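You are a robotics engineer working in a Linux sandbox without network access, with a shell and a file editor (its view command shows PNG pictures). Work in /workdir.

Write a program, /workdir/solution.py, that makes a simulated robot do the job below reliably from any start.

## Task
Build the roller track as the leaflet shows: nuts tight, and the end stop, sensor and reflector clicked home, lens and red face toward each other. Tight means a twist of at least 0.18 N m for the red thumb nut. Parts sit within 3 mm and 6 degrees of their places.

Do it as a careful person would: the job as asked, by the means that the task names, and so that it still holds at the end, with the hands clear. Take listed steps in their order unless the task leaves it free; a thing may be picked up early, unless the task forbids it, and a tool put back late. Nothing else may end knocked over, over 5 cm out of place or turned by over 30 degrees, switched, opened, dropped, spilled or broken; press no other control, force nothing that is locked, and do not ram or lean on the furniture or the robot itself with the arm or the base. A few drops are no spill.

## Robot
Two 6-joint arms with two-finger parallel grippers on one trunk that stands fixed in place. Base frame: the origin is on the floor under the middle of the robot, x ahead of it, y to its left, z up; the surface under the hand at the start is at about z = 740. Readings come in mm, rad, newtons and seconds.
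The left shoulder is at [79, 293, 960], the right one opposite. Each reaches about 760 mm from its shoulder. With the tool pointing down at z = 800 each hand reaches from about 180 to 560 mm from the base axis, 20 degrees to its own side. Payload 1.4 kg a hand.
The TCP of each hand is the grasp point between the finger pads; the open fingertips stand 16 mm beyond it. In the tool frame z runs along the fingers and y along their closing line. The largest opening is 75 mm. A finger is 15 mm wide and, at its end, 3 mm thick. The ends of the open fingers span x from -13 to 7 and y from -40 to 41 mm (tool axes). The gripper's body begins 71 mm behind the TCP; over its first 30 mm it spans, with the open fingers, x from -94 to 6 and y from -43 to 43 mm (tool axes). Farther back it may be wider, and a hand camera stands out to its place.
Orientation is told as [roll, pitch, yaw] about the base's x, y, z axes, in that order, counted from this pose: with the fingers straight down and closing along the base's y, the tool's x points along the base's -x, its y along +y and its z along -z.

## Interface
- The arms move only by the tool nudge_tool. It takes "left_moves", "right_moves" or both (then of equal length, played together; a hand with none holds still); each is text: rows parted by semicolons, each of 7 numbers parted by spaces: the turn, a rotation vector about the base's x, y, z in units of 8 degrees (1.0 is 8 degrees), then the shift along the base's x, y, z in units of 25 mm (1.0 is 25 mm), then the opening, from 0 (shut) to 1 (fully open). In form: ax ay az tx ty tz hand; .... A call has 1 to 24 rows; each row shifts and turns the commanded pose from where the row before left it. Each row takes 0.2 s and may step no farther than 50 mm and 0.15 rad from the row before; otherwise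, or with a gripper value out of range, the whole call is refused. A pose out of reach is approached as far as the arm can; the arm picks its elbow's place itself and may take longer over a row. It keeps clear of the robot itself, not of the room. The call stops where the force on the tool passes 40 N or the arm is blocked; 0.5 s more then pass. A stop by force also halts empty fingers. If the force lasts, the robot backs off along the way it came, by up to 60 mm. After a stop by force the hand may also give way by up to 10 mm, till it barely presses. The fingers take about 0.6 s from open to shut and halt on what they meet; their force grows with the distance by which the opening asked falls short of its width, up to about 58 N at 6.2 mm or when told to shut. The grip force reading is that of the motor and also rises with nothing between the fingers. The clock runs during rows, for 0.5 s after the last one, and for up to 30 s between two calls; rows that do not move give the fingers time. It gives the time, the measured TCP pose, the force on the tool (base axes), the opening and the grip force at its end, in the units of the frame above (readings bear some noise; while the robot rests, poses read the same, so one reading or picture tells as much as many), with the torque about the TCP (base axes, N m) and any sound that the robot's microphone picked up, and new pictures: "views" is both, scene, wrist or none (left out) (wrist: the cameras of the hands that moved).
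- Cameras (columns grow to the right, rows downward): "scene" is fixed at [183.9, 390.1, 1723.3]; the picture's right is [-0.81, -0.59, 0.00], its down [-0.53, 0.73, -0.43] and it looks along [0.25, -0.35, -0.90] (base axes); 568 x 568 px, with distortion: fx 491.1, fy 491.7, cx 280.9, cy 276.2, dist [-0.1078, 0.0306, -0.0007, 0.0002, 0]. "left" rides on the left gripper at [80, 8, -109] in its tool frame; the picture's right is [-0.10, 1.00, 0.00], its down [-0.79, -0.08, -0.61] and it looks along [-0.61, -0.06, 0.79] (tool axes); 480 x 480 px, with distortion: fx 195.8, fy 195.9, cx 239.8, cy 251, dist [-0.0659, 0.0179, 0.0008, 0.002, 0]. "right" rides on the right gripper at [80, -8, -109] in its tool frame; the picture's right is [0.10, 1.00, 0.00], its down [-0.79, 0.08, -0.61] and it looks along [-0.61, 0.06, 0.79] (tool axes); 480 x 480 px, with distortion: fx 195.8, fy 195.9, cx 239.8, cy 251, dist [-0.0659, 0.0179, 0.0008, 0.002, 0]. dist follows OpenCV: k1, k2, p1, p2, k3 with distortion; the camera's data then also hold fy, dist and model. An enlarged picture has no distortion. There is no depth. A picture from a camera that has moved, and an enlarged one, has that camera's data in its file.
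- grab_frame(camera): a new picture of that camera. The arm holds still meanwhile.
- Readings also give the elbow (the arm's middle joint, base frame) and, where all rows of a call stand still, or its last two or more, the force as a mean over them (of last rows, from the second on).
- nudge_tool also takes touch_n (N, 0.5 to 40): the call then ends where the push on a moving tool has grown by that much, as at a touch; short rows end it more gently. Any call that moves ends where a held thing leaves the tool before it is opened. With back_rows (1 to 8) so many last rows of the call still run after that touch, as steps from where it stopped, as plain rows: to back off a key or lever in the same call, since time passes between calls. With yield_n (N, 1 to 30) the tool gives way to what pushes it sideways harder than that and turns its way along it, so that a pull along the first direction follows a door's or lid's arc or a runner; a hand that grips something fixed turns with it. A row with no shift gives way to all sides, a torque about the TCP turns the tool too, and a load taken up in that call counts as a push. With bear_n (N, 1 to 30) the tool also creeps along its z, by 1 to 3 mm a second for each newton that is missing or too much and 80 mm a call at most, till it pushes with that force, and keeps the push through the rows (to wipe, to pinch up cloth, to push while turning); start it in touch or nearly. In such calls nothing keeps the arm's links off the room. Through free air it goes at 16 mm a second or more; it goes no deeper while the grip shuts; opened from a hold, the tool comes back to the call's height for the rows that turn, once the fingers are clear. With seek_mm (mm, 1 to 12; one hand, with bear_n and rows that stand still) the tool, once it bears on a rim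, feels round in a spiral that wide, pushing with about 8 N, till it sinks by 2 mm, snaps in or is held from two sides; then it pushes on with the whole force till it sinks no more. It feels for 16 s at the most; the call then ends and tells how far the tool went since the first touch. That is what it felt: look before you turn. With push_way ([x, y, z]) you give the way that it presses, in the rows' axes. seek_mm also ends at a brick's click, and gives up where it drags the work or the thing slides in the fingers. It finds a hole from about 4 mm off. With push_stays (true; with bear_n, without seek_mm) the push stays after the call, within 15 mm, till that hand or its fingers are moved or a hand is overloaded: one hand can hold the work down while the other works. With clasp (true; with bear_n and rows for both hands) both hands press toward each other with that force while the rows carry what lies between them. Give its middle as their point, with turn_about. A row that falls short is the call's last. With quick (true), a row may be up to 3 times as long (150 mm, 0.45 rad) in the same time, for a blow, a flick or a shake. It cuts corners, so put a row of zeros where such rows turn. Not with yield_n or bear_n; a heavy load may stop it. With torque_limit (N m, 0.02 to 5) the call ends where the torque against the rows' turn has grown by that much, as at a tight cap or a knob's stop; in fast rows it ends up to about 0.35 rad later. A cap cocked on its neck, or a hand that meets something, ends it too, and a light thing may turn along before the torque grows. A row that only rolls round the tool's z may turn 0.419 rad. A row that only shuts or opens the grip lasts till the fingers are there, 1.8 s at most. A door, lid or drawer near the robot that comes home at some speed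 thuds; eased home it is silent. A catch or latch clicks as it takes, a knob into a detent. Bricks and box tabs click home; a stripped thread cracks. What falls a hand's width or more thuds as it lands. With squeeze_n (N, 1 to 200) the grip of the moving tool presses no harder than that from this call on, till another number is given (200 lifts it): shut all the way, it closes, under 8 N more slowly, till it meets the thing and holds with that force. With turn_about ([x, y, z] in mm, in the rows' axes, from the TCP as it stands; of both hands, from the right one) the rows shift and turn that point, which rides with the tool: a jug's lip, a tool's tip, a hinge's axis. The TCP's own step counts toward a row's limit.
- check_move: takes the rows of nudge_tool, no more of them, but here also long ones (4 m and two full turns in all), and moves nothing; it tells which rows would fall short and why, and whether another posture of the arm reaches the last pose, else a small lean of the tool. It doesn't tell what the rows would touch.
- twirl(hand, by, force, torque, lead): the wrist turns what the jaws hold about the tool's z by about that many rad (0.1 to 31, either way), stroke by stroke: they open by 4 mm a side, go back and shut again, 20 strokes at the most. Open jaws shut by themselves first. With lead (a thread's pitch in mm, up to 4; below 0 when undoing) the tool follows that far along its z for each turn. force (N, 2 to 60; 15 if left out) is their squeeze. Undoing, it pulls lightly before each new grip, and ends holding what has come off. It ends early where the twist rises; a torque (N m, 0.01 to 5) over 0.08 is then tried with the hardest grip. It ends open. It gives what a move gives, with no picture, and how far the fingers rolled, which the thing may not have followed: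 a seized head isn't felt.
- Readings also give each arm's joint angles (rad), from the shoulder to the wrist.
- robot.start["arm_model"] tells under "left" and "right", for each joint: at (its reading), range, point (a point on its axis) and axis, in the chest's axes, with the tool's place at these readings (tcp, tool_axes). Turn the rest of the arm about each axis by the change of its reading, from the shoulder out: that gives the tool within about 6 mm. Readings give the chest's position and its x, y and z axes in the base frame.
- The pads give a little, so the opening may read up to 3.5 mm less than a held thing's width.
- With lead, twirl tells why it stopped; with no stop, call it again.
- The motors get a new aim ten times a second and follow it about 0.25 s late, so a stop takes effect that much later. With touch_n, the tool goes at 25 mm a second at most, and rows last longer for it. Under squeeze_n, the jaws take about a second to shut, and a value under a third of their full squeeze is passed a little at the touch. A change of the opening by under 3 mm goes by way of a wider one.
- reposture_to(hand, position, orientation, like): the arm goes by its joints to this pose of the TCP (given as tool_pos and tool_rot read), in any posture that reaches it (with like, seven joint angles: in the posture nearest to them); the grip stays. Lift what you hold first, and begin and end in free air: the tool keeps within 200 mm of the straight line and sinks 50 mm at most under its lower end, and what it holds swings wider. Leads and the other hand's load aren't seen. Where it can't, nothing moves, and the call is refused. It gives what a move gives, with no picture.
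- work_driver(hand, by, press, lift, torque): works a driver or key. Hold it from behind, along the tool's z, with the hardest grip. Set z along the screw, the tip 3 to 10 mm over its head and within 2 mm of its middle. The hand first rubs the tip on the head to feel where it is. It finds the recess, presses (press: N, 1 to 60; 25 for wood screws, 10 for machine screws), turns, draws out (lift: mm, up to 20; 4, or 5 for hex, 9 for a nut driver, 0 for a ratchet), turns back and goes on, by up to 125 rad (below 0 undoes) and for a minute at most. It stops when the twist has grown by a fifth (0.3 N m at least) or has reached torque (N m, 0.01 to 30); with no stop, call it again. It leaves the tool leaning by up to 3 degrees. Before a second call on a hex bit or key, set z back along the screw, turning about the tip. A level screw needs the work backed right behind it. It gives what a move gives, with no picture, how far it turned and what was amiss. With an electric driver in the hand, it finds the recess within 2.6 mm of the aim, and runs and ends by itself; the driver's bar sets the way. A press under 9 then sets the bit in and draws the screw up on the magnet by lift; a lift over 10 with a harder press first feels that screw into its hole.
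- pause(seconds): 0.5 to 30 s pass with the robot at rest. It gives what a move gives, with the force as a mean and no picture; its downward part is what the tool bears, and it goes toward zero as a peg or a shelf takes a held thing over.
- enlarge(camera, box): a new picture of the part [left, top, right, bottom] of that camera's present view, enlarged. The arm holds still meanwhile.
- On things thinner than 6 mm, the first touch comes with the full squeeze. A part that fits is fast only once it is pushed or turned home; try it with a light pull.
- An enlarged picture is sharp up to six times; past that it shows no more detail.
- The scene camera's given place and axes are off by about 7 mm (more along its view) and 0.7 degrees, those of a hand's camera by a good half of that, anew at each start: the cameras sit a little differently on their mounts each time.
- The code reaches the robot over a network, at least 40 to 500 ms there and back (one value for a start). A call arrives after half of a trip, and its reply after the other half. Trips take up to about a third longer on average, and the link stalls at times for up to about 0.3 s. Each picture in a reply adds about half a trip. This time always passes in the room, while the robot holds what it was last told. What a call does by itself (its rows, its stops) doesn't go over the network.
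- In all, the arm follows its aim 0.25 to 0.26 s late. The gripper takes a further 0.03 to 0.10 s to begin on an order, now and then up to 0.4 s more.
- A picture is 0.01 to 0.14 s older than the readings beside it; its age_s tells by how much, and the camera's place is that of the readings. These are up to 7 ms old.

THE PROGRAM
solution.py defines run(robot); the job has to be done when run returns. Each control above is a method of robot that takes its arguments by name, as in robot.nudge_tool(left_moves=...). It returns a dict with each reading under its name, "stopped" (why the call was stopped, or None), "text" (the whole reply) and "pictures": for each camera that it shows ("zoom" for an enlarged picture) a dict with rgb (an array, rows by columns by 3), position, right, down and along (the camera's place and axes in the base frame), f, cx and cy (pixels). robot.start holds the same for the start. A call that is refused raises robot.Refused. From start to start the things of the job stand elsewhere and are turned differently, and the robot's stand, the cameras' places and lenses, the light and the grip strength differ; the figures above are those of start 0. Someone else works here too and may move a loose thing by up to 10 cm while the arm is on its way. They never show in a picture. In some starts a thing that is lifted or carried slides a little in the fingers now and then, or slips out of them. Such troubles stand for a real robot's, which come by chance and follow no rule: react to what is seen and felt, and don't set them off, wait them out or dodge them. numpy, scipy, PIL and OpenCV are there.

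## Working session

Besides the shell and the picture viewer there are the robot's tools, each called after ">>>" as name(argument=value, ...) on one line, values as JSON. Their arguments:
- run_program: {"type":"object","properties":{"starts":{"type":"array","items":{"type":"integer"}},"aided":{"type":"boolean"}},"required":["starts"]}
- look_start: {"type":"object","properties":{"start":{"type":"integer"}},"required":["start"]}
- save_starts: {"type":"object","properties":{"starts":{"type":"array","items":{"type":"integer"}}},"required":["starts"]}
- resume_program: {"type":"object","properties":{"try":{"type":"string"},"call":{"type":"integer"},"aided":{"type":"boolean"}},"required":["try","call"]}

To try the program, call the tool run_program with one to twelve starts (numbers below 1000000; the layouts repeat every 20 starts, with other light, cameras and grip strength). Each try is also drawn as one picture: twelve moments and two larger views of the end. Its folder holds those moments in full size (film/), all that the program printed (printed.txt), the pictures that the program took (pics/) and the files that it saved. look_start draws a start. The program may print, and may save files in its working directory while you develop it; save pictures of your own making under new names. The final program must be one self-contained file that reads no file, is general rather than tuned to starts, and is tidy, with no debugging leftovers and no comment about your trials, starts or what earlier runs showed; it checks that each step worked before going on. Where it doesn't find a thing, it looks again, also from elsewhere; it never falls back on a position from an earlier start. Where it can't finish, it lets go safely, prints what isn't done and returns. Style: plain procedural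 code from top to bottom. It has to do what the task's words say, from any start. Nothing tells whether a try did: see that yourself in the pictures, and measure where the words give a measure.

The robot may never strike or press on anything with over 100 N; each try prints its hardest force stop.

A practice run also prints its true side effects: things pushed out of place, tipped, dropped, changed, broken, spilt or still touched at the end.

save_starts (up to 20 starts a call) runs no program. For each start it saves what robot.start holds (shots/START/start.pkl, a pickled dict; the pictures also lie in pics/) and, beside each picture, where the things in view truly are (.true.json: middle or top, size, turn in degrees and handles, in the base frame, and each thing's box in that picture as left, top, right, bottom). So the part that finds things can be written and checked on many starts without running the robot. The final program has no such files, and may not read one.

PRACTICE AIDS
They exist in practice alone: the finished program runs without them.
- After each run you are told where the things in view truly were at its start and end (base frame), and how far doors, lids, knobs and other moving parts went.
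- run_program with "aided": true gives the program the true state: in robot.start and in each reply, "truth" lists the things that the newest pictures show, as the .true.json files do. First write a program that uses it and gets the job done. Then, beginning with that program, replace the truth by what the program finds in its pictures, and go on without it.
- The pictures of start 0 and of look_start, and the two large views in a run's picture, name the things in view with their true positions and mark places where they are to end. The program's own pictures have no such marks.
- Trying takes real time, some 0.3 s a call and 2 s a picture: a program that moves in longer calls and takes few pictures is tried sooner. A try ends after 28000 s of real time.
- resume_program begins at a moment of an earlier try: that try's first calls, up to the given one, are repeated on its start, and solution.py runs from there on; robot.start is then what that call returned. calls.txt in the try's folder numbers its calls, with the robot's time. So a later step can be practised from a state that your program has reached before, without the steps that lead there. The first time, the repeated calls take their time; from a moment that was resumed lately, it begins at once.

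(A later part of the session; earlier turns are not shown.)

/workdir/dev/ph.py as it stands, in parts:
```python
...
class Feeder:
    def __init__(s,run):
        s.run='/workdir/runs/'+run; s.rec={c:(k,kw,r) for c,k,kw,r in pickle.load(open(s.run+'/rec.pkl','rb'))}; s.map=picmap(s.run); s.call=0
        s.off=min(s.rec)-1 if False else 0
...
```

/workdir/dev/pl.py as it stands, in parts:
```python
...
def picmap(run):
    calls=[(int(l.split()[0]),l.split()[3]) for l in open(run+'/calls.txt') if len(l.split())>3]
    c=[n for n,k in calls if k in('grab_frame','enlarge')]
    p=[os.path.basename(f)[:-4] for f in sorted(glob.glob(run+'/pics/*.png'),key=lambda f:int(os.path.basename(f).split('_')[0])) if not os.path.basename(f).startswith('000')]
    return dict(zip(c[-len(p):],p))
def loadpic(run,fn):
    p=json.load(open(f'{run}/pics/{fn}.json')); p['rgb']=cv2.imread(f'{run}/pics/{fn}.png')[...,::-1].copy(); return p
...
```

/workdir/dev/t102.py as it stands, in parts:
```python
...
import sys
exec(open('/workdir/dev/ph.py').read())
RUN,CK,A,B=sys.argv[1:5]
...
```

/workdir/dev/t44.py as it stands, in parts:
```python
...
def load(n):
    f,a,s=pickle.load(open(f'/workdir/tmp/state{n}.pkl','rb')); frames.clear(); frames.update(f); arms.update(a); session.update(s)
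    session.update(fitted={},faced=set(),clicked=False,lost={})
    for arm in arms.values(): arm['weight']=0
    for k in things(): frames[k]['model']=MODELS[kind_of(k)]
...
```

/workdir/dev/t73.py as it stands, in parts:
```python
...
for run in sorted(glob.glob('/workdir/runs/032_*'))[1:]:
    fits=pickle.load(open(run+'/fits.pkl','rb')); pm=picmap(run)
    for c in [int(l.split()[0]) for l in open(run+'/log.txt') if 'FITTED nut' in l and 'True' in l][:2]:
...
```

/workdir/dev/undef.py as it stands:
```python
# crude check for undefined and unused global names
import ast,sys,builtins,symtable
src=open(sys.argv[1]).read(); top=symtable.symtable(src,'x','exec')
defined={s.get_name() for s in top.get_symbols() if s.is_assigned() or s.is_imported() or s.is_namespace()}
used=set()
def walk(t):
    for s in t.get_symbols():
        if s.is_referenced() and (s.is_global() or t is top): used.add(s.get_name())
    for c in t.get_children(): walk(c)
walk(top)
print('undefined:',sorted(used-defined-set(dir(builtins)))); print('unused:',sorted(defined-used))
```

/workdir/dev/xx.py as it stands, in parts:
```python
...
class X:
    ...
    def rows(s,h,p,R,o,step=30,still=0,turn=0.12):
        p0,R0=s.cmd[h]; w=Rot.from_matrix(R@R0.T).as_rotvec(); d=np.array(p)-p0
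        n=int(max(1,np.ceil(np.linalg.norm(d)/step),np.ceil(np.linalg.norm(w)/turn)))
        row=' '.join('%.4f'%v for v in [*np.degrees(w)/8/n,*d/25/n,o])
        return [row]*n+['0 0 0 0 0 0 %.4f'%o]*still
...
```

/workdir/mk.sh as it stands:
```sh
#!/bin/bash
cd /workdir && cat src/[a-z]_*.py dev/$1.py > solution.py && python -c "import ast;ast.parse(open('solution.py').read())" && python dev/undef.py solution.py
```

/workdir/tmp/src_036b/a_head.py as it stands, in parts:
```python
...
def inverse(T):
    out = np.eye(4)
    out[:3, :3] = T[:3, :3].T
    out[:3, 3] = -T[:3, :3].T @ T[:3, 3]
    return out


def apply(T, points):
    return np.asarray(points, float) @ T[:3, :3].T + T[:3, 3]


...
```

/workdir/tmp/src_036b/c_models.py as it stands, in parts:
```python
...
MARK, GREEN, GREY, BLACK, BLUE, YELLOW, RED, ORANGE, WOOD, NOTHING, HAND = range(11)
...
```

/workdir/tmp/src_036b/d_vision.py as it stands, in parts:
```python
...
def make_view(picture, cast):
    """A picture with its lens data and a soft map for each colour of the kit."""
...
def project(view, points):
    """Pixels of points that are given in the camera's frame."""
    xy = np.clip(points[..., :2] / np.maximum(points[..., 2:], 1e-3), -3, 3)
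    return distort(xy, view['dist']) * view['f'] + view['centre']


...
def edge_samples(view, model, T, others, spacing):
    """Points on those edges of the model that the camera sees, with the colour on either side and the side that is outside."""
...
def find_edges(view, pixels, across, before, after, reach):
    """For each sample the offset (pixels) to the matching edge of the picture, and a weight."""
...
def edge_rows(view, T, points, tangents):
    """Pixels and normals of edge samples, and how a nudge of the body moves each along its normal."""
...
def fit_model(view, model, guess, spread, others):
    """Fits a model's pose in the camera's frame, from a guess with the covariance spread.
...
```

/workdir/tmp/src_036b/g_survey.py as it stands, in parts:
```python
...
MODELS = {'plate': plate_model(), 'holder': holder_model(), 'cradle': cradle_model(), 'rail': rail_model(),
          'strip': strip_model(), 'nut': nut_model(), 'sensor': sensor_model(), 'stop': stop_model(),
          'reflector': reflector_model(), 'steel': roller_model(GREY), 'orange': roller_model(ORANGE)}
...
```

View /workdir/tmp/m.png

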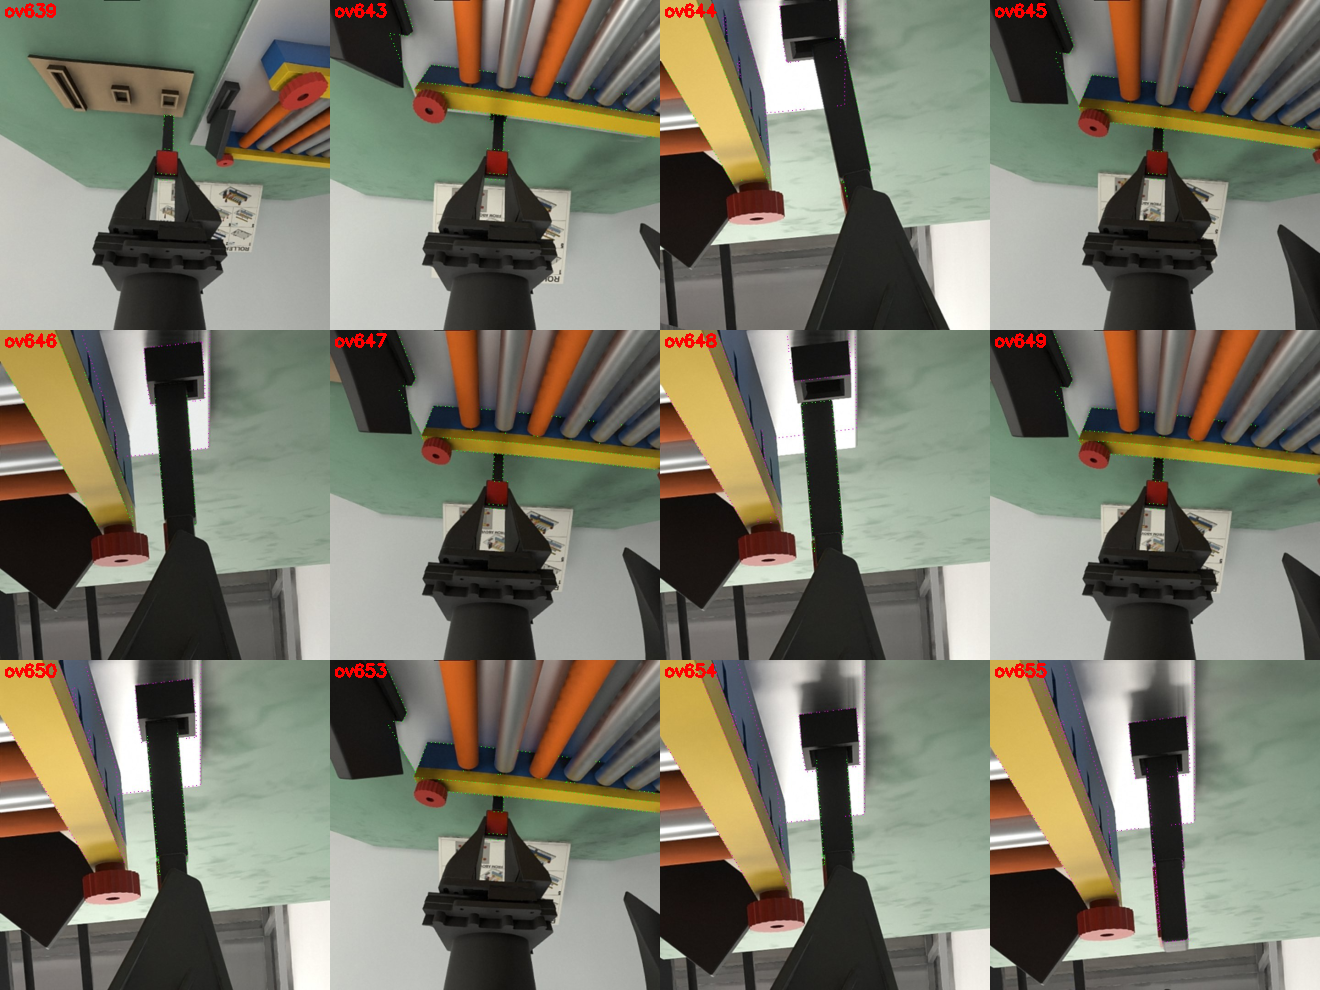

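```bash
cd /workdir && python - <<'E'
import glob,re,collections
for f in sorted(glob.glob('runs/03[56]_*/log.txt')):
    L=open(f).read().split('\n'); out=collections.defaultdict(str)
    for i,l in enumerate(L):
        m=re.match(r'\s*(\d+)\s+\S+ held (sensor|reflector|stop) \[',l)
        if not m: continue
        res={}
        for x in L[i+1:i+8]:
            g=re.match(r'\s*(\d+)\s+\S+\s+fit (.+?) ov\d+ share (\S+) sup (\S+) n (\d+) surprise (\S+) slack (\d+)',x)
            if not g or int(g[1])!=int(m[1])+1: break
            res[g[2]]=None if int(g[5])<10 else float(g[3])>=.6 and float(g[4])>=.3
            if g[2]==m[2] and int(g[7]): res['k']=1
        if 'plate' in res and m[2] in res:
            out[m[2]]+={True:'P',False:'x',None:'-'}[res['plate']]+str(sum(res.get(k) is True for k in res if k[:4] in('rail','stri')))+('k' if 'k' in res else '')+' '
    if out: print(f[5:17],' | '.join(k[:3]+' '+v[:60] for k,v in out.items()))
E
awk '$1>=1431 && $1<=1445' runs/036_start111/log.txt | grep -e ' fit ' -e lookout | cut -c1-110 | head -24
```

```text
035_start60/ sto x3 P3 P3  | sen P1k P1 P1  | ref -1 -1 -1 -1 -2 -2 
035_start62/ sto P2 P3 P3 P3  | sen P2 P2 P2  | ref P1k P1 P1 P1 P1 P1 
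035_start63/ sto P1 P1 P1 P1  | sen P1 P1 P1 P1  | ref P1k P1 P2 P2 P1 
035_start70/ sto P3 P3 P3 P3  | sen P1 P1 P1 P1 
035_start71/ sto P2 P2 P2  | sen P1 P1 P1 P1 P1 x1 P1 x1 P1 P1 P1 P1 P1 P1 P1 P1 P1 P1 P1 P1 
035_start75/ sto P3 P2 P2 P3 P3  | sen P1 P2 P2  | ref P1 P1 P1 P1 
035_start78/ sto x3 x3 P3 P3  | sen P1 P1 P1 P1  | ref P1 P1 P1 P1 P1 P1k P1 
036_start100 sto P3k x3 P3 P3  | sen -1 -1 -2 -1  | ref -1 -1 -1 -1 
036_start102 sto x3 P2 P1  | sen P1 P1 P2  | ref P1 P1 P1 P0 P0k 
036_start103 sto P1 P1 P1  | sen P1 P1 P1  | ref P1 P1 P1 P1 P1 
036_start104 sto P3 P3 P3 P3 P3  | sen P1 P1 P1  | ref P1 P1 P0 P1k P1 
036_start105 sto P3 P3 P3  | sen P1 P1 P1 P1  | ref P2 P1 P1 
036_start106 sto P3 P3 P3 P3 P3  | sen P1 P2 P2  | ref -1 -1 -1 
036_start108 sto P3 P3 P3  | sen P1 P1 P1  | ref P1k P2 P1 P2k x2k P1 P1k P1k P1 P1 P1 
036_start109 sto P2 P2 P3 P2  | sen P1 P1 P1  | ref P1 P1 P1 P1 
036_start110 sto P3 P3 P3  | sen P1 P1 P1  | ref P1k P1 P1 P1k P1 
036_start111 sto P2k P2 P2  | sen x1k x0 x0 x0 x0k x1 x1 x1k x1 x0 x1 x1 x1 x0k x1 x1 x0 x1 x1 | ref x1k x1 x0k x0k x0k x0k 
1432 2953.5   fit plate ov642 share 0.83 sup 0.61 n 53 surprise 0.5 slack 0
1432 2953.5   fit rail 1 ov642 share 0.75 sup 0.66 n 73 surprise 1.3 slack 0
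1432 2953.5   fit rail 2 ov642 share 0.65 sup 0.64 n 46 surprise 1.4 slack 0
1432 2953.5   fit strip 1 ov642 share 0.68 sup 0.68 n 60 surprise 0.4 slack 0
1432 2953.5   fit strip 2 ov642 share 0.85 sup 0.83 n 33 surprise 0.6 slack 0
1437 2960.3   fit plate ov643 share 0.68 sup 0.52 n 53 surprise 0.5 slack 0
1437 2960.3   fit rail 1 ov643 share 0.79 sup 0.61 n 39 surprise 0.7 slack 0
1437 2960.3   fit rail 2 ov643 share 0.00 sup 0.00 n 0 surprise 0.0 slack 0
1437 2960.3   fit strip 1 ov643 share 0.99 sup 0.97 n 143 surprise 1.0 slack 0
1437 2960.3   fit strip 2 ov643 share 0.00 sup 0.00 n 0 surprise 0.0 slack 0
1437 2960.3   fit reflector ov643 share 0.85 sup 0.77 n 27 surprise 2.6 slack 0
1438 2960.3   fit plate ov644 share 0.30 sup 0.11 n 108 surprise 4.2 slack 0
1438 2960.3   fit rail 1 ov644 share 0.00 sup 0.00 n 0 surprise 0.0 slack 0
1438 2960.3   fit rail 2 ov644 share 0.00 sup 0.00 n 0 surprise 0.0 slack 0
1438 2960.3   fit strip 1 ov644 share 0.87 sup 0.59 n 61 surprise 2.9 slack 0
1438 2960.3   fit strip 2 ov644 share 0.00 sup 0.00 n 0 surprise 0.0 slack 0
1438 2960.3   fit reflector ov644 share 0.90 sup 0.53 n 69 surprise 5.7 slack 4
1443 2969.7   fit plate ov645 share 0.77 sup 0.70 n 43 surprise 0.1 slack 0
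1443 2969.7   fit rail 1 ov645 share 0.79 sup 0.52 n 38 surprise 0.4 slack 0
1443 2969.7   fit rail 2 ov645 share 0.00 sup 0.00 n 0 surprise 0.0 slack 0
1443 2969.7   fit strip 1 ov645 share 0.99 sup 0.98 n 91 surprise 0.4 slack 0
1443 2969.7   fit strip 2 ov645 share 0.00 sup 0.00 n 0 surprise 0.0 slack 0
1443 2969.7   fit reflector ov645 share 1.00 sup 1.00 n 27 surprise 7.3 slack 4
1444 2969.7   fit plate ov646 share 0.29 sup 0.14 n 131 surprise 9.9 slack 0
```

```bash
cd /workdir && sed -n '1,62p' src/d_vision.py; cat dev/pl.py | head -40; grep -n "def plate_model" -A22 src/c_models.py; ls dev | tr '\n' ' '
```

```text
# ---------------------------------------------------------------- pictures

SWELL = 0.3    # by so many pixels blur may make a thing look fatter or thinner


def ramp(x, low, high):
    return np.clip((x - low) / (high - low), 0, 1)


def log_colours(rgb):
    """Greenness, warmth and brightness of each pixel."""
    r, g, b = np.moveaxis(np.log(rgb.astype(np.float32) + 5), -1, 0)
    return g - (r + b) / 2, r - b, (r + g + b) / 3


def colour_cast(picture):
    """The camera's cast, told by the green table that fills much of the picture."""
    green, warm, light = log_colours(cv2.blur(picture['rgb'], (5, 5)))
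    table = (green > 0.125) & (green < 0.45) & (np.abs(warm) < 0.5) & (light > 3.9)
    for _ in range(3):
        middle = np.median(green[table]), np.median(warm[table])
        table = (np.abs(green - middle[0]) < 0.06) & (np.abs(warm - middle[1]) < 0.1) & (light > 3.9)
    return middle[0] - 0.195, middle[1] + 0.09


def make_view(picture, cast):
    """A picture with its lens data and a soft map for each colour of the kit."""
    rgb = picture['rgb'].astype(np.float32)
    green, warm, light = log_colours(cv2.GaussianBlur(rgb, (0, 0), 0.8))
    green, warm = green - cast[0], warm - cast[1]
    maps = np.zeros((HAND + 1,) + green.shape, np.float32)
    maps[GREEN] = ramp(green, 0.06, 0.15) * ramp(warm, -0.75, -0.4) * ramp(warm, 0.6, 0.3)
    table = (maps[GREEN] > 0.9) & (light > 3.8)
    light = light - (np.percentile(light[table], 70) if table.sum() > 3000 else 4.6)
    dull = ramp(np.abs(warm), 0.6, 0.35) * ramp(green, -0.25, -0.15)
    maps[BLACK] = ramp(light, -0.45, -0.9) * dull * ramp(green, 0.22, 0.12)
    maps[GREEN] *= 1 - maps[BLACK]
    maps[BLUE] = ramp(warm, -0.35, -0.9)
    strong = ramp(warm, 0.45, 1.0)
    hue = green / np.maximum(warm, 0.3)
    maps[YELLOW] = strong * ramp(hue, 0.14, 0.26)
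    maps[RED] = ramp(warm, 0.3, 0.8) * ramp(hue, -0.08, -0.22)
    maps[ORANGE] = strong * ramp(hue, 0.26, 0.14) * ramp(hue, -0.22, -0.08) * ramp(warm, 0.7, 1.1)
    maps[WOOD] = ramp(warm, 0.12, 0.25) * ramp(warm, 1.0, 0.7) * ramp(np.abs(green - 0.03), 0.16, 0.08)
    maps[GREY] = ramp(np.abs(green), 0.15, 0.06) * ramp(np.abs(warm), 0.35, 0.2) * ramp(light, -0.9, -0.45)
    return {'rgb': rgb, 'maps': maps, 'light': light, 'f': np.array([picture['f'], picture.get('fy', picture['f'])]),
            'centre': np.array([picture['cx'], picture['cy']]), 'dist': np.array(picture.get('dist', np.zeros(5)), float),
            'size': np.array(green.shape[::-1])}


def distort(xy, dist):
    k1, k2, p1, p2, k3 = dist
    x, y = xy[..., 0], xy[..., 1]
    r2 = x * x + y * y
    gain = 1 + r2 * (k1 + r2 * (k2 + r2 * k3))
    return np.stack([x * gain + 2 * p1 * x * y + p2 * (r2 + 2 * x * x), y * gain + p1 * (r2 + 2 * y * y) + 2 * p2 * x * y], -1)


def project(view, points):
    """Pixels of points that are given in the camera's frame."""
    xy = np.clip(points[..., :2] / np.maximum(points[..., 2:], 1e-3), -3, 3)
    return distort(xy, view['dist']) * view['f'] + view['centre']
exec(open('/workdir/dev/rp.py').read())
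def picmap(run):
    calls=[(int(l.split()[0]),l.split()[3]) for l in open(run+'/calls.txt') if len(l.split())>3]
    c=[n for n,k in calls if k in('grab_frame','enlarge')]
    p=[os.path.basename(f)[:-4] for f in sorted(glob.glob(run+'/pics/*.png'),key=lambda f:int(os.path.basename(f).split('_')[0])) if not os.path.basename(f).startswith('000')]
    return dict(zip(c[-len(p):],p))
def loadpic(run,fn):
    p=json.load(open(f'{run}/pics/{fn}.json')); p['rgb']=cv2.imread(f'{run}/pics/{fn}.png')[...,::-1].copy(); return p
def cam_of(hand,p):
    T=told(p)@inverse(camera_mount(hand)); q=joints_for(hand,T)
    return forward(hand,q+arms[hand]['offsets'])@frames[hand+' camera']['pose'],forward(hand,q+arms[hand]['offsets'])
77:def plate_model(near_side=GREEN):
78-    """Its sides mirror what lies before them."""
79-    model = new_model()
80-    add_box(model, both(169.6), both(107.5), (0, PLATE_TOP), GREY, edges='top', side_colour=GREEN)
81-    model['solids'][0]['colours'][model['solids'][0]['planes'][:, 1].argmin()] = near_side
82-    add_box(model, (-110.2, 9.8), (-100.7, -82.8), (PLATE_TOP, PLATE_TOP + 0.1), MARK, edges='top')
83-    add_box(model, both(8.75, SLOT_X), both(29.55), (PLATE_TOP, SOCKET_TOP), BLACK)
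84-    for side in (-1, 1):
85-        add_box(model, both(10.7, SOCKET_X), both(10.7, side * SOCKET_Y), (PLATE_TOP, SOCKET_TOP), BLACK)
86-        for x in both(STUD_X):
87-            add_tube(model, (x, side * STUD_Y, PLATE_TOP), (x, side * STUD_Y, STUD_TOP - 0.7), 2.8, GREY)
88-    return model
89-
90-
91-def rail_model():
92-    model, top = new_model(), RAIL_HEIGHT
93-    add_box(model, both(140), both(8), (0, 25), BLUE, edges=None)
94-    ends = [[(-140, 0), (-140, top)]]
95-    for x in NOTCHES:
96-        ends += [[(x - 5, top), (x - 3.1, top - 2.3), (x - 3.1, 25)], [(x + 3.1, 25), (x + 3.1, top - 2.3), (x + 5, top)]]
97-    ends.append([(140, top), (140, 0)])
98-    for start, end in zip(ends[::2], ends[1::2]):
99-        add_hull(model, [(x, y, z) for x, z in start + end for y in both(8)], BLUE)
ba.py build.py cal3.py e1.py e2.py e3.py e4.py e5.py e6.py e7.py ed.py kin0.py m1.py m2.py mont.py parts.py ph.py pic.py pl.py plot.py r1.py r2.py r3.py r4.py r5.py r6.py rp.py s1.py s2.py s3.py s4.py s5.py s6.py sig.py t1.py t10.py t100.py t101.py t102.py t11.py t12.py t13.py t14.py t15.py t16.py t17.py t2.py t20.py t21.py t22.py t23.py t24.py t25.py t26.py t27.py t28.py t3.py t30.py t31.py t32.py t33.py t4.py t40.py t41.py t42.py t43.py t44.py t45.py t5.py t50.py t51.py t52.py t6.py t60.py t61.py t62.py t63.py t64.py t65.py t66.py t67.py t68.py t69.py t7.py t70.py t71.py t72.py t73.py t74.py t75.py t76.py t77.py t8.py t80.py t81.py t82.py t83.py t84.py t85.py t86.py t87.py t9.py t90.py t91.py t92.py t93.py t94.py t95.py t96.py t97.py t98.py t99.py top.py undef.py vl.py x0.py x1.py x30.py xx.py 
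```

```bash
cd /workdir && cat > dev/t103.py <<'E'
# colour maps and matched samples of recorded fits:  t103.py RUN KIND call...
import sys
exec(open('/workdir/dev/ph.py').read())
RUN,KIND=sys.argv[1:3]; CALLS=list(map(int,sys.argv[3:]))
run='/workdir/runs/'+RUN; pm=picmap(run); fits=pickle.load(open(run+'/fits.pkl','rb')); rows=[]
M=lambda m: MODELS[m] if isinstance(m,str) else m
for c in CALLS:
    call,hand,cast,model,guess,spread,others,fit=next(f for f in fits if f[0]==c and isinstance(f[3],str) and f[3]==KIND)
    v=make_view(loadpic(run,pm[c]),cast); others=[(M(m),T.astype(float)) for m,T in others]
    fit=fit_model(v,M(model),guess,spread.astype(float),others); print(c,cast,{k:fit[k] for k in('count','share','support')})
    pts,tg,b,a,o=edge_samples(v,M(model),fit['pose'],others,3); px,ac,J=edge_rows(v,fit['pose'],pts,tg); found,w=find_edges(v,px,ac,b,a,2)
    im=v['rgb'][...,::-1].astype(np.uint8).copy()
    for (x,y),ok in zip(px.round().astype(int),(w>.3)&(np.abs(found)<1.2)): cv2.circle(im,(int(x),int(y)),1,(0,255,0) if ok else (255,0,255),-1)
    mp=(255*np.stack([v['maps'][GREY],v['maps'][GREEN],v['maps'][BLACK]],-1)).astype(np.uint8)
    rows.append(np.vstack([cv2.resize(i,(400,400)) for i in (im,mp)]))
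cv2.imwrite('tmp/m.png',np.hstack(rows))
E
./mk.sh s4; python dev/t103.py 036_start111 plate 1174 1191 1438 1444
```

```text
undefined: []
unused: ['sigmas_of']Traceback (most recent call last):
  File "/workdir/dev/t103.py", line 8, in <module>
    call,hand,cast,model,guess,spread,others,fit=next(f for f in fits if f[0]==c and isinstance(f[3],str) and f[3]==KIND)
                                                 ~~~~^^^^^^^^^^^^^^^^^^^^^^^^^^^^^^^^^^^^^^^^^^^^^^^^^^^^^^^^^^^^^^^^^^^^
StopIteration
```

View /workdir/tmp/m.png

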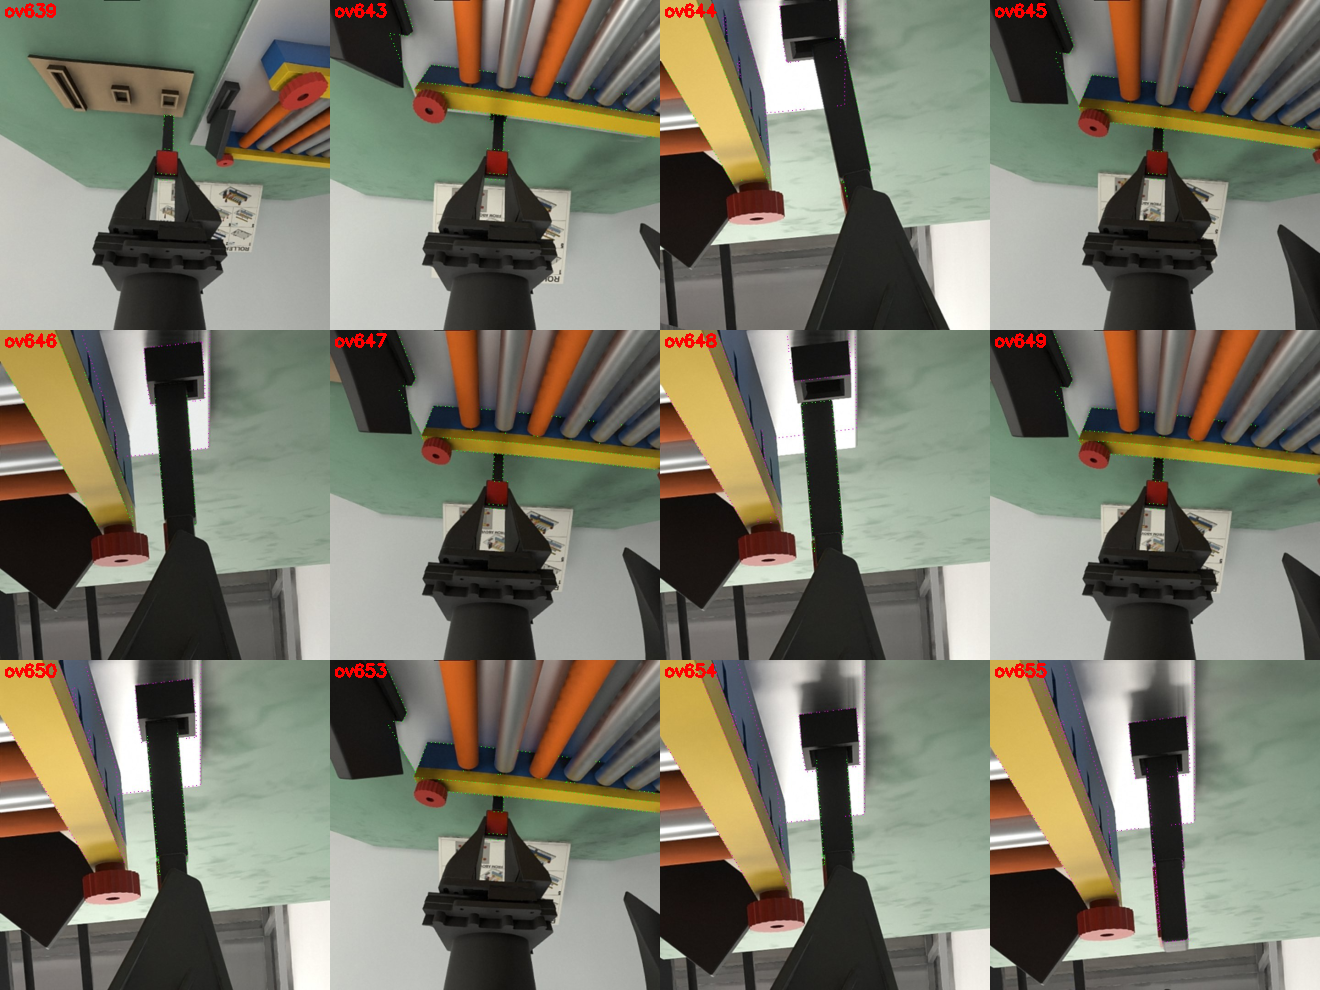

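```bash
cd /workdir && sed -i "s/f\[0\]==c and isinstance(f\[3\],str) and f\[3\]==KIND/f[0]==c and (f[3]==KIND if isinstance(f[3],str) else KIND=='plate')/" dev/t103.py && python dev/t103.py 036_start111 plate 1174 1191 1438 1444 && cp tmp/m.png tmp/m2.png
```

```text
1174 (np.float32(0.011716545), np.float32(0.036415905)) {'count': 147, 'share': np.float64(0.32653061224489793), 'support': np.float64(0.16361263662083247)}
1191 (np.float32(0.011716545), np.float32(0.036415905)) {'count': 153, 'share': np.float64(0.2875816993464052), 'support': np.float64(0.14578170213227185)}
1438 (np.float32(0.011716545), np.float32(0.036415905)) {'count': 108, 'share': np.float64(0.2962962962962963), 'support': np.float64(0.105439348519095)}
1444 (np.float32(0.011716545), np.float32(0.036415905)) {'count': 131, 'share': np.float64(0.2900763358778626), 'support': np.float64(0.13634266016366242)}
```

View /workdir/tmp/m2.png

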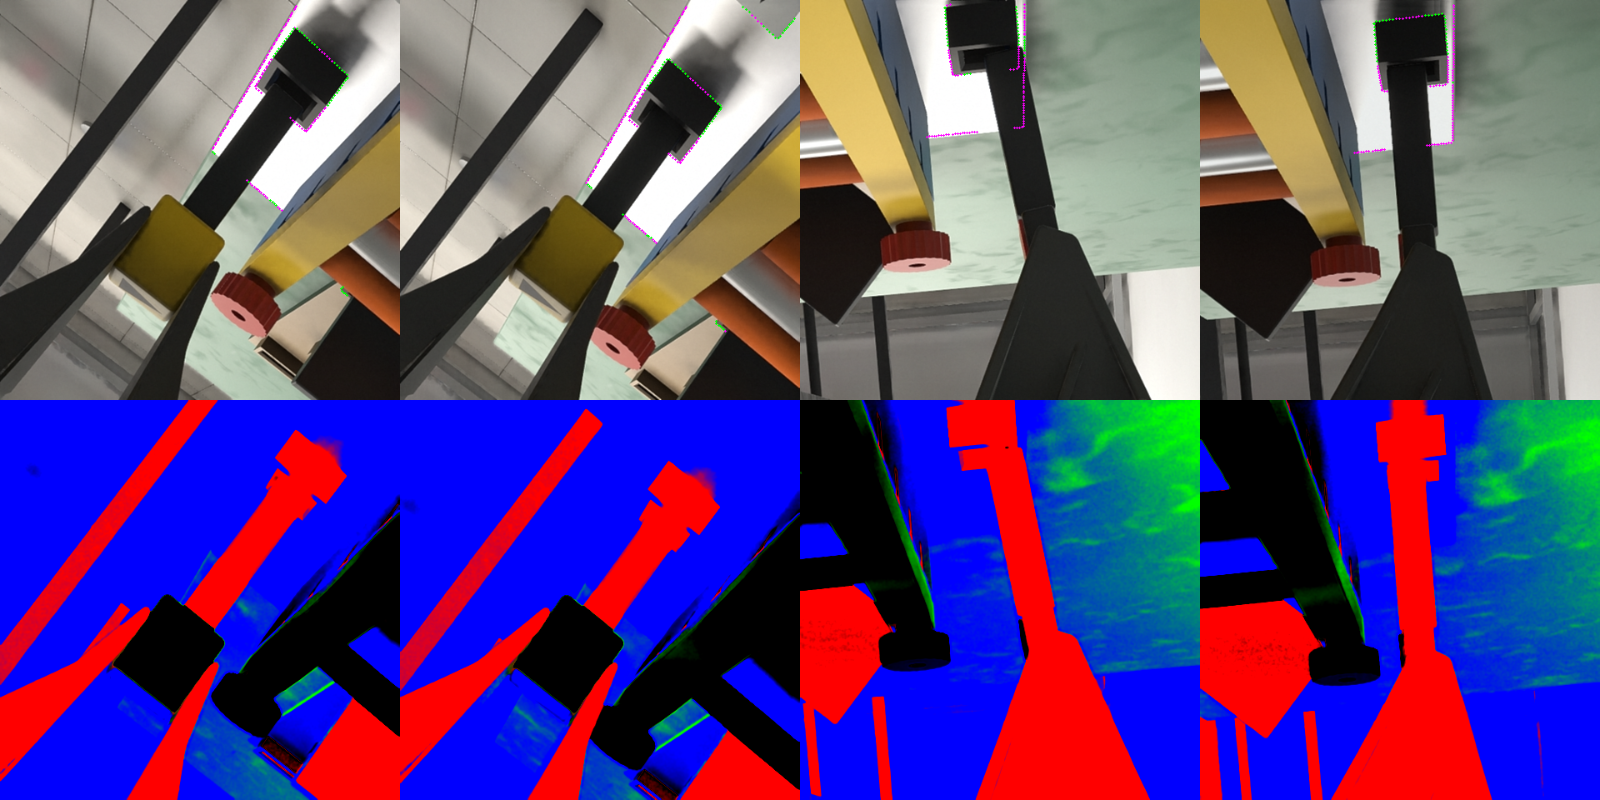

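```bash
cd /workdir && cat > dev/t104.py <<'E'
import sys
exec(open('/workdir/dev/ph.py').read())
rows=[]
for run in sorted(glob.glob('/workdir/runs/03[56]_*')):
    pm=picmap(run); L=open(run+'/log.txt').read().split('\n'); s=''
    fits={}
    for x in L:
        g=re.match(r'\s*(\d+)\s+\S+\s+fit (.+?) ov\d+ share (\S+) sup (\S+) n (\d+)',x)
        if g: fits.setdefault(int(g[1]),{})[g[2]]=(float(g[3]),float(g[4]),int(g[5]))
    for i,l in enumerate(L):
        if 'CHECKPOINT' in l and ' held ' in l:
            c0=int(l.split()[0]); name=l.split('CHECKPOINT ')[1].split(' held')[0]
            c=next((c for c in range(c0+1,c0+9) if c in pm and 'zoom' in pm[c]),None)
            if c is None or c not in fits: continue
            rgb=cv2.imread(f'{run}/pics/{pm[c]}.png'); sat=np.mean(rgb.min(2)>235)
            f=fits[c]; lm=[v for k,v in f.items() if k!=name and v[2]>=10]
            share=sum(v[0]*v[2] for v in lm)/max(1,sum(v[2] for v in lm))
            rows.append((os.path.basename(run),name,c,sat,share,f.get('plate',(0,0,0)),f.get(name,(0,0,0))))
pickle.dump(rows,open('tmp/glare.pkl','wb'))
for kind in ('rail','steel','orange','strip','nut','stop','sensor','reflector'):
    r=[x for x in rows if x[1].startswith(kind)]
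    for lo,hi in ((0,.005),(.005,.02),(.02,.05),(.05,1)):
        q=[x for x in r if lo<=x[3]<hi]
        if q: print(kind,lo,len(q),'landmarks %.2f min %.2f plate %.2f thing %.2f'%(np.mean([x[4] for x in q]),min(x[4] for x in q),np.mean([x[5][0] for x in q if x[5][2]>=10] or [0]),np.mean([x[6][0] for x in q])))
print([(x[0][9:],x[1],round(x[3],3),round(x[4],2)) for x in rows if x[4]<.62])
E
python dev/t104.py
```

```text
rail 0 42 landmarks 0.92 min 0.71 plate 0.90 thing 0.96
rail 0.005 4 landmarks 0.88 min 0.70 plate 0.79 thing 0.96
rail 0.05 1 landmarks 0.94 min 0.94 plate 0.94 thing 0.97
steel 0 47 landmarks 0.81 min 0.69 plate 0.81 thing 0.55
steel 0.005 52 landmarks 0.80 min 0.69 plate 0.83 thing 0.58
steel 0.02 23 landmarks 0.78 min 0.69 plate 0.77 thing 0.60
steel 0.05 1 landmarks 0.86 min 0.86 plate 0.81 thing 0.59
orange 0 34 landmarks 0.78 min 0.70 plate 0.83 thing 0.78
orange 0.005 9 landmarks 0.72 min 0.67 plate 0.78 thing 0.84
orange 0.02 3 landmarks 0.76 min 0.66 plate 0.71 thing 0.85
strip 0 47 landmarks 0.88 min 0.74 plate 0.82 thing 0.98
nut 0 74 landmarks 0.92 min 0.68 plate 0.93 thing 0.90
nut 0.005 3 landmarks 0.89 min 0.72 plate 0.78 thing 0.89
nut 0.02 1 landmarks 0.86 min 0.86 plate 0.65 thing 0.85
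stop 0 2 landmarks 0.94 min 0.90 plate 0.79 thing 0.97
stop 0.005 13 landmarks 0.92 min 0.72 plate 0.78 thing 0.95
stop 0.02 2 landmarks 0.93 min 0.92 plate 0.83 thing 0.98
sensor 0 15 landmarks 0.82 min 0.65 plate 0.83 thing 0.87
sensor 0.005 4 landmarks 0.71 min 0.48 plate 0.94 thing 0.93
sensor 0.02 1 landmarks 0.42 min 0.42 plate 0.31 thing 0.71
sensor 0.05 1 landmarks 0.43 min 0.43 plate 0.33 thing 0.86
reflector 0 13 landmarks 0.70 min 0.60 plate 0.76 thing 0.86
reflector 0.005 1 landmarks 0.68 min 0.68 plate 0.86 thing 0.85
reflector 0.05 1 landmarks 0.51 min 0.51 plate 0.30 thing 0.90
[('102', 'reflector', np.float64(0.0), 0.6), ('104', 'reflector', np.float64(0.0), 0.6), ('111', 'sensor', np.float64(0.054), 0.43), ('111', 'sensor', np.float64(0.035), 0.42), ('111', 'sensor', np.float64(0.012), 0.48), ('111', 'reflector', np.float64(0.055), 0.51)]
```

```bash
cd /workdir && awk '$1>=1036 && $1<=1100' runs/036_start108/log.txt | grep -e 'fit reflector' -e 'held reflector' -e ' line ' -e pressed -e rubbed -e home -e FITTED -e take| sed 's/reflector //; s/surprise/s/' | cut -c1-100
```

```text
1037 1796.4   fit ov447 share 0.91 sup 0.86 n 35 s 1.2 slack 0
1037 1796.4 held [23.27  0.19 69.96] [-180.    19.5    0.1]
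1041 1804.6   fit ov449 share 0.82 sup 0.74 n 38 s 4.6 slack 4
1041 1804.6 held [19.6   0.38 66.33] [180.   14.1   0.1]
1048 1817.2   fit ov451 share 1.00 sup 1.00 n 33 s 0.9 slack 0
1048 1817.2 held [19.4   0.48 67.93] [-179.9   14.8    0.1]
1049 1817.2   fit ov452 share 0.73 sup 0.41 n 129 s 9.1 slack 4
1049 1817.2 line 16.5 [[0.69, -5.81, -7.54]]
1051 1821.3   fit ov453 share 0.79 sup 0.75 n 28 s 1.5 slack 0
1051 1821.3 held [25.47  0.45 69.34] [179.9  21.2   0. ]
1052 1821.3   fit ov454 share 0.79 sup 0.52 n 138 s 2.9 slack 0
1052 1821.3 line 16.5 [[0.34, -0.82, -1.23]]
1054 1824.4   fit ov455 share 1.00 sup 1.00 n 32 s 7.6 slack 4
1054 1824.4 held [19.59  0.52 68.46] [180.   15.4   0.2]
1055 1824.4   fit ov456 share 0.59 sup 0.41 n 74 s 23.8 slack 0
1055 1824.4 pressed [[0.7, 4.76, 5.37]] 0
1060 1831.1   fit ov457 share 1.00 sup 1.00 n 33 s 0.5 slack 0
1060 1831.1 held [19.17  0.58 68.72] [180.   15.1   0.1]
1061 1831.1   fit ov458 share 0.73 sup 0.52 n 89 s 6.6 slack 4
1061 1831.1 line 16.5 [[-0.73, -6.58, -1.59]]
1064 1835.0   fit ov459 share 1.00 sup 1.00 n 34 s 6.9 slack 4
1064 1835.0 held [20.07  0.69 68.68] [179.8  16.1  -0.2]
1065 1835.0   fit ov460 share 0.83 sup 0.58 n 127 s 5.9 slack 4
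1065 1835.0 line 16.5 [[0.25, 0.03, -1.86]]
1067 1838.3   fit ov461 share 1.00 sup 1.00 n 31 s 6.3 slack 4
1067 1838.3 held [19.51  0.68 68.82] [179.9  15.6   0.1]
1068 1838.3   fit ov462 share 0.55 sup 0.39 n 71 s 21.9 slack 0
1068 1838.3 pressed [[-0.1, 4.81, 1.96]] 0
1073 1845.3   fit ov463 share 1.00 sup 1.00 n 34 s 0.5 slack 0
1073 1845.3 held [19.08  0.77 69.01] [179.8  15.2   0.1]
1074 1845.3   fit ov464 share 0.97 sup 0.72 n 105 s 13.4 slack 4
1074 1845.3 line 16.5 [[0.04, -6.64, 2.14]]
1078 1850.1   fit ov465 share 0.87 sup 0.79 n 30 s 16.5 slack 0
1078 1850.1 held [24.95  0.41 67.39] [179.3  21.1  -0.8]
1079 1850.1   fit ov466 share 0.81 sup 0.71 n 81 s 1.9 slack 10
1079 1850.1 line 16.5 [[0.54, -0.06, -5.03]]
1082 1854.0   fit ov467 share 0.90 sup 0.83 n 29 s 1.8 slack 0
1082 1854.0 held [25.58  0.27 68.33] [179.   21.1  -1.3]
1083 1854.0   fit ov468 share 0.62 sup 0.40 n 86 s 1.1 slack 0
1083 1854.0 line 16.5 [[-0.43, 0.37, -2.03]]
1085 1857.4   fit ov469 share 0.89 sup 0.84 n 27 s 0.4 slack 0
1085 1857.4 held [25.54  0.27 68.64] [179.   21.1  -1.3]
1086 1857.4   fit ov470 share 0.76 sup 0.57 n 106 s 5.1 slack 0
1086 1857.4 pressed [[-1.44, -0.47, 0.85]] 0
1088 1860.3   fit ov471 share 0.88 sup 0.83 n 24 s 0.2 slack 0
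1088 1860.3 held [25.63  0.25 69.03] [179.2  21.4  -0.8]
1089 1860.3   fit ov472 share 0.83 sup 0.66 n 102 s 6.1 slack 0
1089 1860.3 home 6 [[-0.03, -0.26, -1.76]] [6.9, 4.1, 5.1] True
1093 1866.7   fit ov473 share 0.49 sup 0.47 n 157 s 0.8 slack 0
1094 1866.7   fit ov474 share 0.84 sup 0.55 n 38 s 1.8 slack 0
1094 1866.7 FITTED True [[0.23, 0.77, -0.13]]
```

```bash
cd /workdir && cat > dev/t105.py <<'E'
# own-camera fits of a held thing, first (no slack) and best:  t105.py KIND RUN:call...
import sys
exec(open('/workdir/dev/ph.py').read())
KIND=sys.argv[1]; cols=[]
M=lambda m: MODELS[m] if isinstance(m,str) else m
for a in sys.argv[2:]:
    RUN,c=a.split(':'); c=int(c); run='/workdir/runs/'+RUN; pm=picmap(run); fits=[f for f in pickle.load(open(run+'/fits.pkl','rb')) if f[0]==c and f[3]==KIND]
    ims=[]
    for call,hand,cast,model,guess,spread,others,fit in (fits[0],max(fits,key=lambda f:f[7]['share']+f[7]['support'])):
        v=make_view(loadpic(run,pm[c]),cast); others=[(M(m),T.astype(float)) for m,T in others]
        fit=fit_model(v,M(model),guess,spread.astype(float),others); print(a,{k:round(fit[k],2) for k in('count','share','support')})
        pts,tg,b,a_,o=edge_samples(v,M(model),fit['pose'],others,1.5); px,ac,J=edge_rows(v,fit['pose'],pts,tg); found,w=find_edges(v,px,ac,b,a_,2)
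        if not ims: m=(px.min(0)+px.max(0))/2
        k=4.5
        im=cv2.warpAffine((255*(v['rgb'][...,::-1]/255.)**0.7).astype(np.uint8),np.array([[k,0,130-k*m[0]],[0,k,240-k*m[1]]]),(260,480),flags=cv2.INTER_CUBIC)
        for (x,y),ok in zip(((px-m)*k+(130,240)).round().astype(int),(w>.3)&(np.abs(found)<1.2)): cv2.circle(im,(int(x),int(y)),1,(0,255,0) if ok else (255,0,255),-1)
        ims.append(im)
    cols.append(np.vstack(ims))
cv2.imwrite('tmp/m.png',np.hstack(cols))
E
python dev/t105.py reflector 036_start111:1426 036_start108:1041 036_start108:1054 036_start102:1121 036_start109:1086; grep -n "NECK =" src/*.py; grep -n "NECK" src/c_models.py | head -2
for f in runs/03[56]_*/log.txt; do awk -v f=$f '/take .* sensor/{w=$0; sub(/.*.pitch.: /,"",w); sub(/, .opening.*/,"",w)} / line sensor/{n++} /pressed sensor/{p++} END{if(n)print f,w,n,p}' $f; done
```

```text
036_start111:1426 {'count': 32, 'share': np.float64(0.69), 'support': np.float64(0.57)}
036_start111:1426 {'count': 38, 'share': np.float64(0.89), 'support': np.float64(0.81)}
036_start108:1041 {'count': 26, 'share': np.float64(0.62), 'support': np.float64(0.52)}
036_start108:1041 {'count': 38, 'share': np.float64(0.82), 'support': np.float64(0.74)}
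036_start108:1054 {'count': 22, 'share': np.float64(0.68), 'support': np.float64(0.66)}
036_start108:1054 {'count': 32, 'share': np.float64(1.0), 'support': np.float64(1.0)}
036_start102:1121 {'count': 28, 'share': np.float64(0.75), 'support': np.float64(0.64)}
036_start102:1121 {'count': 36, 'share': np.float64(1.0), 'support': np.float64(1.0)}
036_start109:1086 {'count': 37, 'share': np.float64(0.84), 'support': np.float64(0.56)}
036_start109:1086 {'count': 40, 'share': np.float64(0.88), 'support': np.float64(0.74)}
src/c_models.py:70:RAIL_HEIGHT, STRIP_HEIGHT, NUT_HEIGHT, NECK = 34.0, 12.0, 15.0, 51.0
70:RAIL_HEIGHT, STRIP_HEIGHT, NUT_HEIGHT, NECK = 34.0, 12.0, 15.0, 51.0
143:    add_box(model, both(5.5), both(5.5), (0, NECK), BLACK)
runs/035_start60/log.txt 0, 'width': 20 1 1
runs/035_start62/log.txt 0, 'width': 22.8 1 1
runs/035_start63/log.txt 0, 'width': 20 2 1
runs/035_start70/log.txt 10, 'width': 22.8 2 1
runs/035_start71/log.txt 10, 'width': 22.8 24 26
runs/035_start75/log.txt 0, 'width': 22.8 1 1
runs/035_start78/log.txt 10, 'width': 20 2 1
runs/036_start100/log.txt 0, 'width': 20 2 1
runs/036_start102/log.txt 0, 'width': 20 1 1
runs/036_start103/log.txt 0, 'width': 20 1 1
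runs/036_start104/log.txt 0, 'width': 20 1 1
runs/036_start105/log.txt 0, 'width': 22.8 2 1
runs/036_start106/log.txt 20, 'width': 22.8 1 1
runs/036_start108/log.txt 0, 'width': 20 1 1
runs/036_start109/log.txt 0, 'width': 20 1 1
runs/036_start110/log.txt 10, 'width': 22.8 1 1
runs/036_start111/log.txt 10, 'width': 20 18 12
```

View /workdir/tmp/m.png

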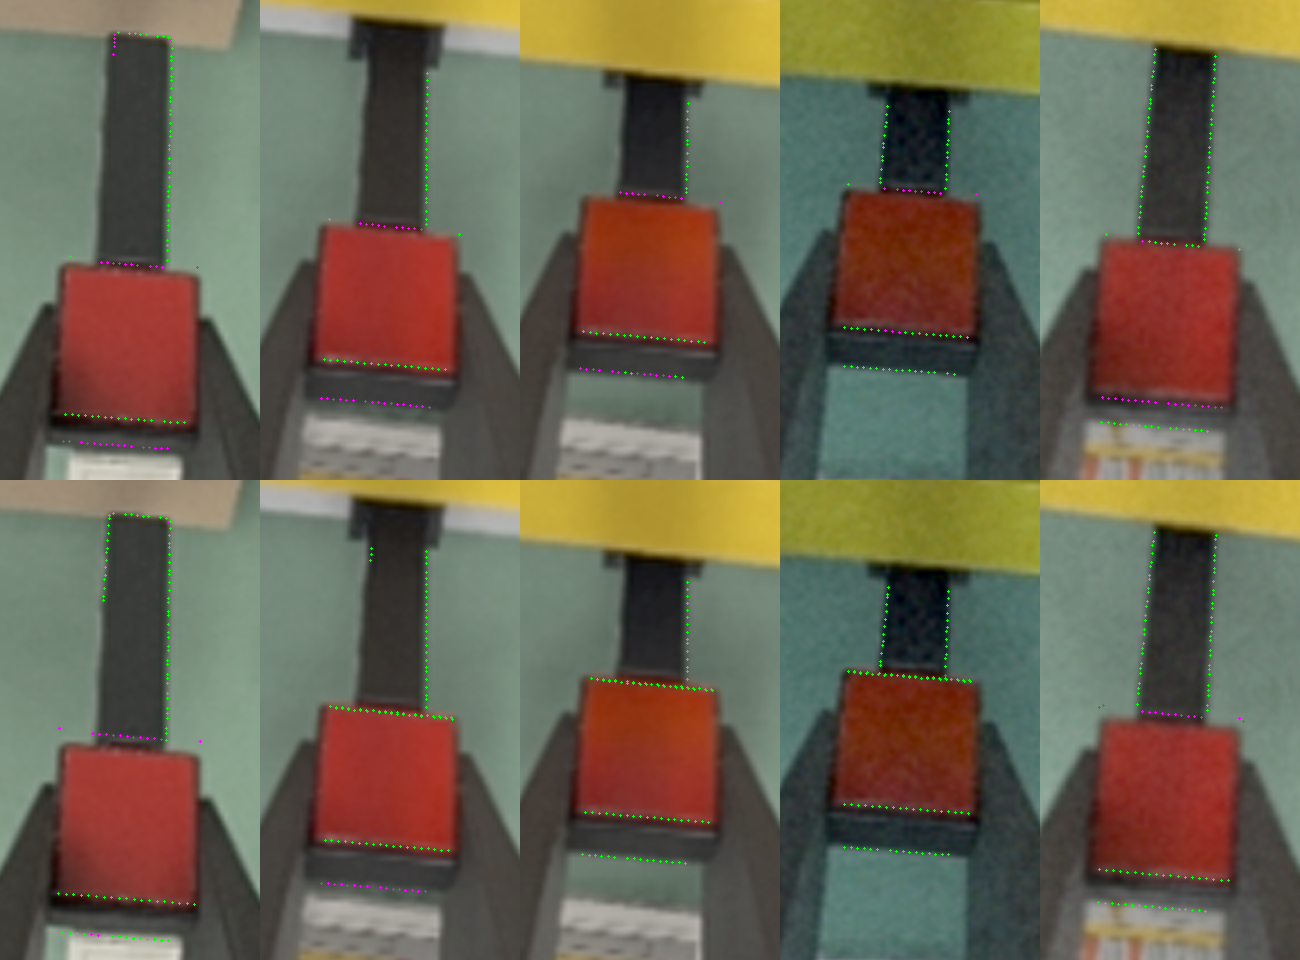

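```bash
cd /workdir && python - <<'E'
import json,glob
for f in sorted(glob.glob('shots/*/pics/*.true.json'))[:60]:
    d=json.load(open(f)); d=d if isinstance(d,list) else d.get('things',d)
    for t in d:
        s=json.dumps(t)
        if 'reflector' in s and 'size' in s: print(s[:260]); raise SystemExit
E
cat > dev/t106.py <<'E'
# large overlays of the fit of a thing in recorded views:  t106.py KIND RUN:call...
import sys
exec(open('/workdir/dev/ph.py').read())
KIND=sys.argv[1]; cols=[]
M=lambda m: MODELS[m] if isinstance(m,str) else m
for a in sys.argv[2:]:
    RUN,c=a.split(':'); c=int(c); run='/workdir/runs/'+RUN; pm=picmap(run); fits=[f for f in pickle.load(open(run+'/fits.pkl','rb')) if f[0]==c and f[3]==KIND]
    call,hand,cast,model,guess,spread,others,fit=max(fits,key=lambda f:f[7]['share']+f[7]['support'])
    v=make_view(loadpic(run,pm[c]),cast); others=[(M(m),T.astype(float)) for m,T in others]
    fit=fit_model(v,M(model),guess,spread.astype(float),others); print(a,{k:round(float(fit[k]),2) for k in('count','share','support')},(inverse(fit['pose'])[:3,3]).round())
    pts,tg,b,a_,o=edge_samples(v,M(model),fit['pose'],others,3); px,ac,J=edge_rows(v,fit['pose'],pts,tg); found,w=find_edges(v,px,ac,b,a_,2)
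    m=project(v,apply(fit['pose'],(0,0,60))); k=7*np.linalg.norm(fit['pose'][:3,3])/v['f'][0]
    im=cv2.warpAffine((255*(v['rgb'][...,::-1]/255.)**0.6).astype(np.uint8),np.array([[k,0,150-k*m[0]],[0,k,200-k*m[1]]]),(300,400),flags=cv2.INTER_CUBIC)
    for (x,y),ok in zip(((px-m)*k+(150,200)).round().astype(int),(w>.3)&(np.abs(found)<1.2)): cv2.circle(im,(int(x),int(y)),1,(0,255,0) if ok else (255,0,255),-1)
    cols.append(im)
cols+=[cols[0]*0]*(-len(cols)%4)
cv2.imwrite('tmp/m.png',np.vstack([np.hstack(cols[i:i+4]) for i in range(0,len(cols),4)]))
E
A=""; for r in 100 102 103 104; do A="$A 036_start$r:$(grep -m1 'facing reflector' runs/036_start$r/log.txt | awk '{print $1}')"; done; for r in 103 105 108 109; do A="$A 036_start$r:$(grep 'fit reflector' runs/036_start$r/log.txt | awk '$11>90{c=$1} END{print c}')"; done; python dev/t106.py reflector $A
```

```text
036_start100:1113 {'count': 101.0, 'share': 0.76, 'support': 0.48} [ 42.  26. 344.]
036_start102:1086 {'count': 122.0, 'share': 0.83, 'support': 0.61} [ 28. -57. 350.]
036_start103:1078 {'count': 156.0, 'share': 0.71, 'support': 0.54} [117. -32. 334.]
036_start104:1086 {'count': 116.0, 'share': 0.85, 'support': 0.59} [ 21.  48. 348.]
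036_start103:1119 {'count': 104.0, 'share': 0.71, 'support': 0.63} [ -21. -299.  138.]
036_start105:1044 {'count': 101.0, 'share': 0.95, 'support': 0.7} [ -20. -293.  136.]
036_start108:1093 {'count': 157.0, 'share': 0.49, 'support': 0.47} [  -7. -295.  142.]
036_start109:1097 {'count': 183.0, 'share': 0.66, 'support': 0.61} [  -6. -298.  141.]
```

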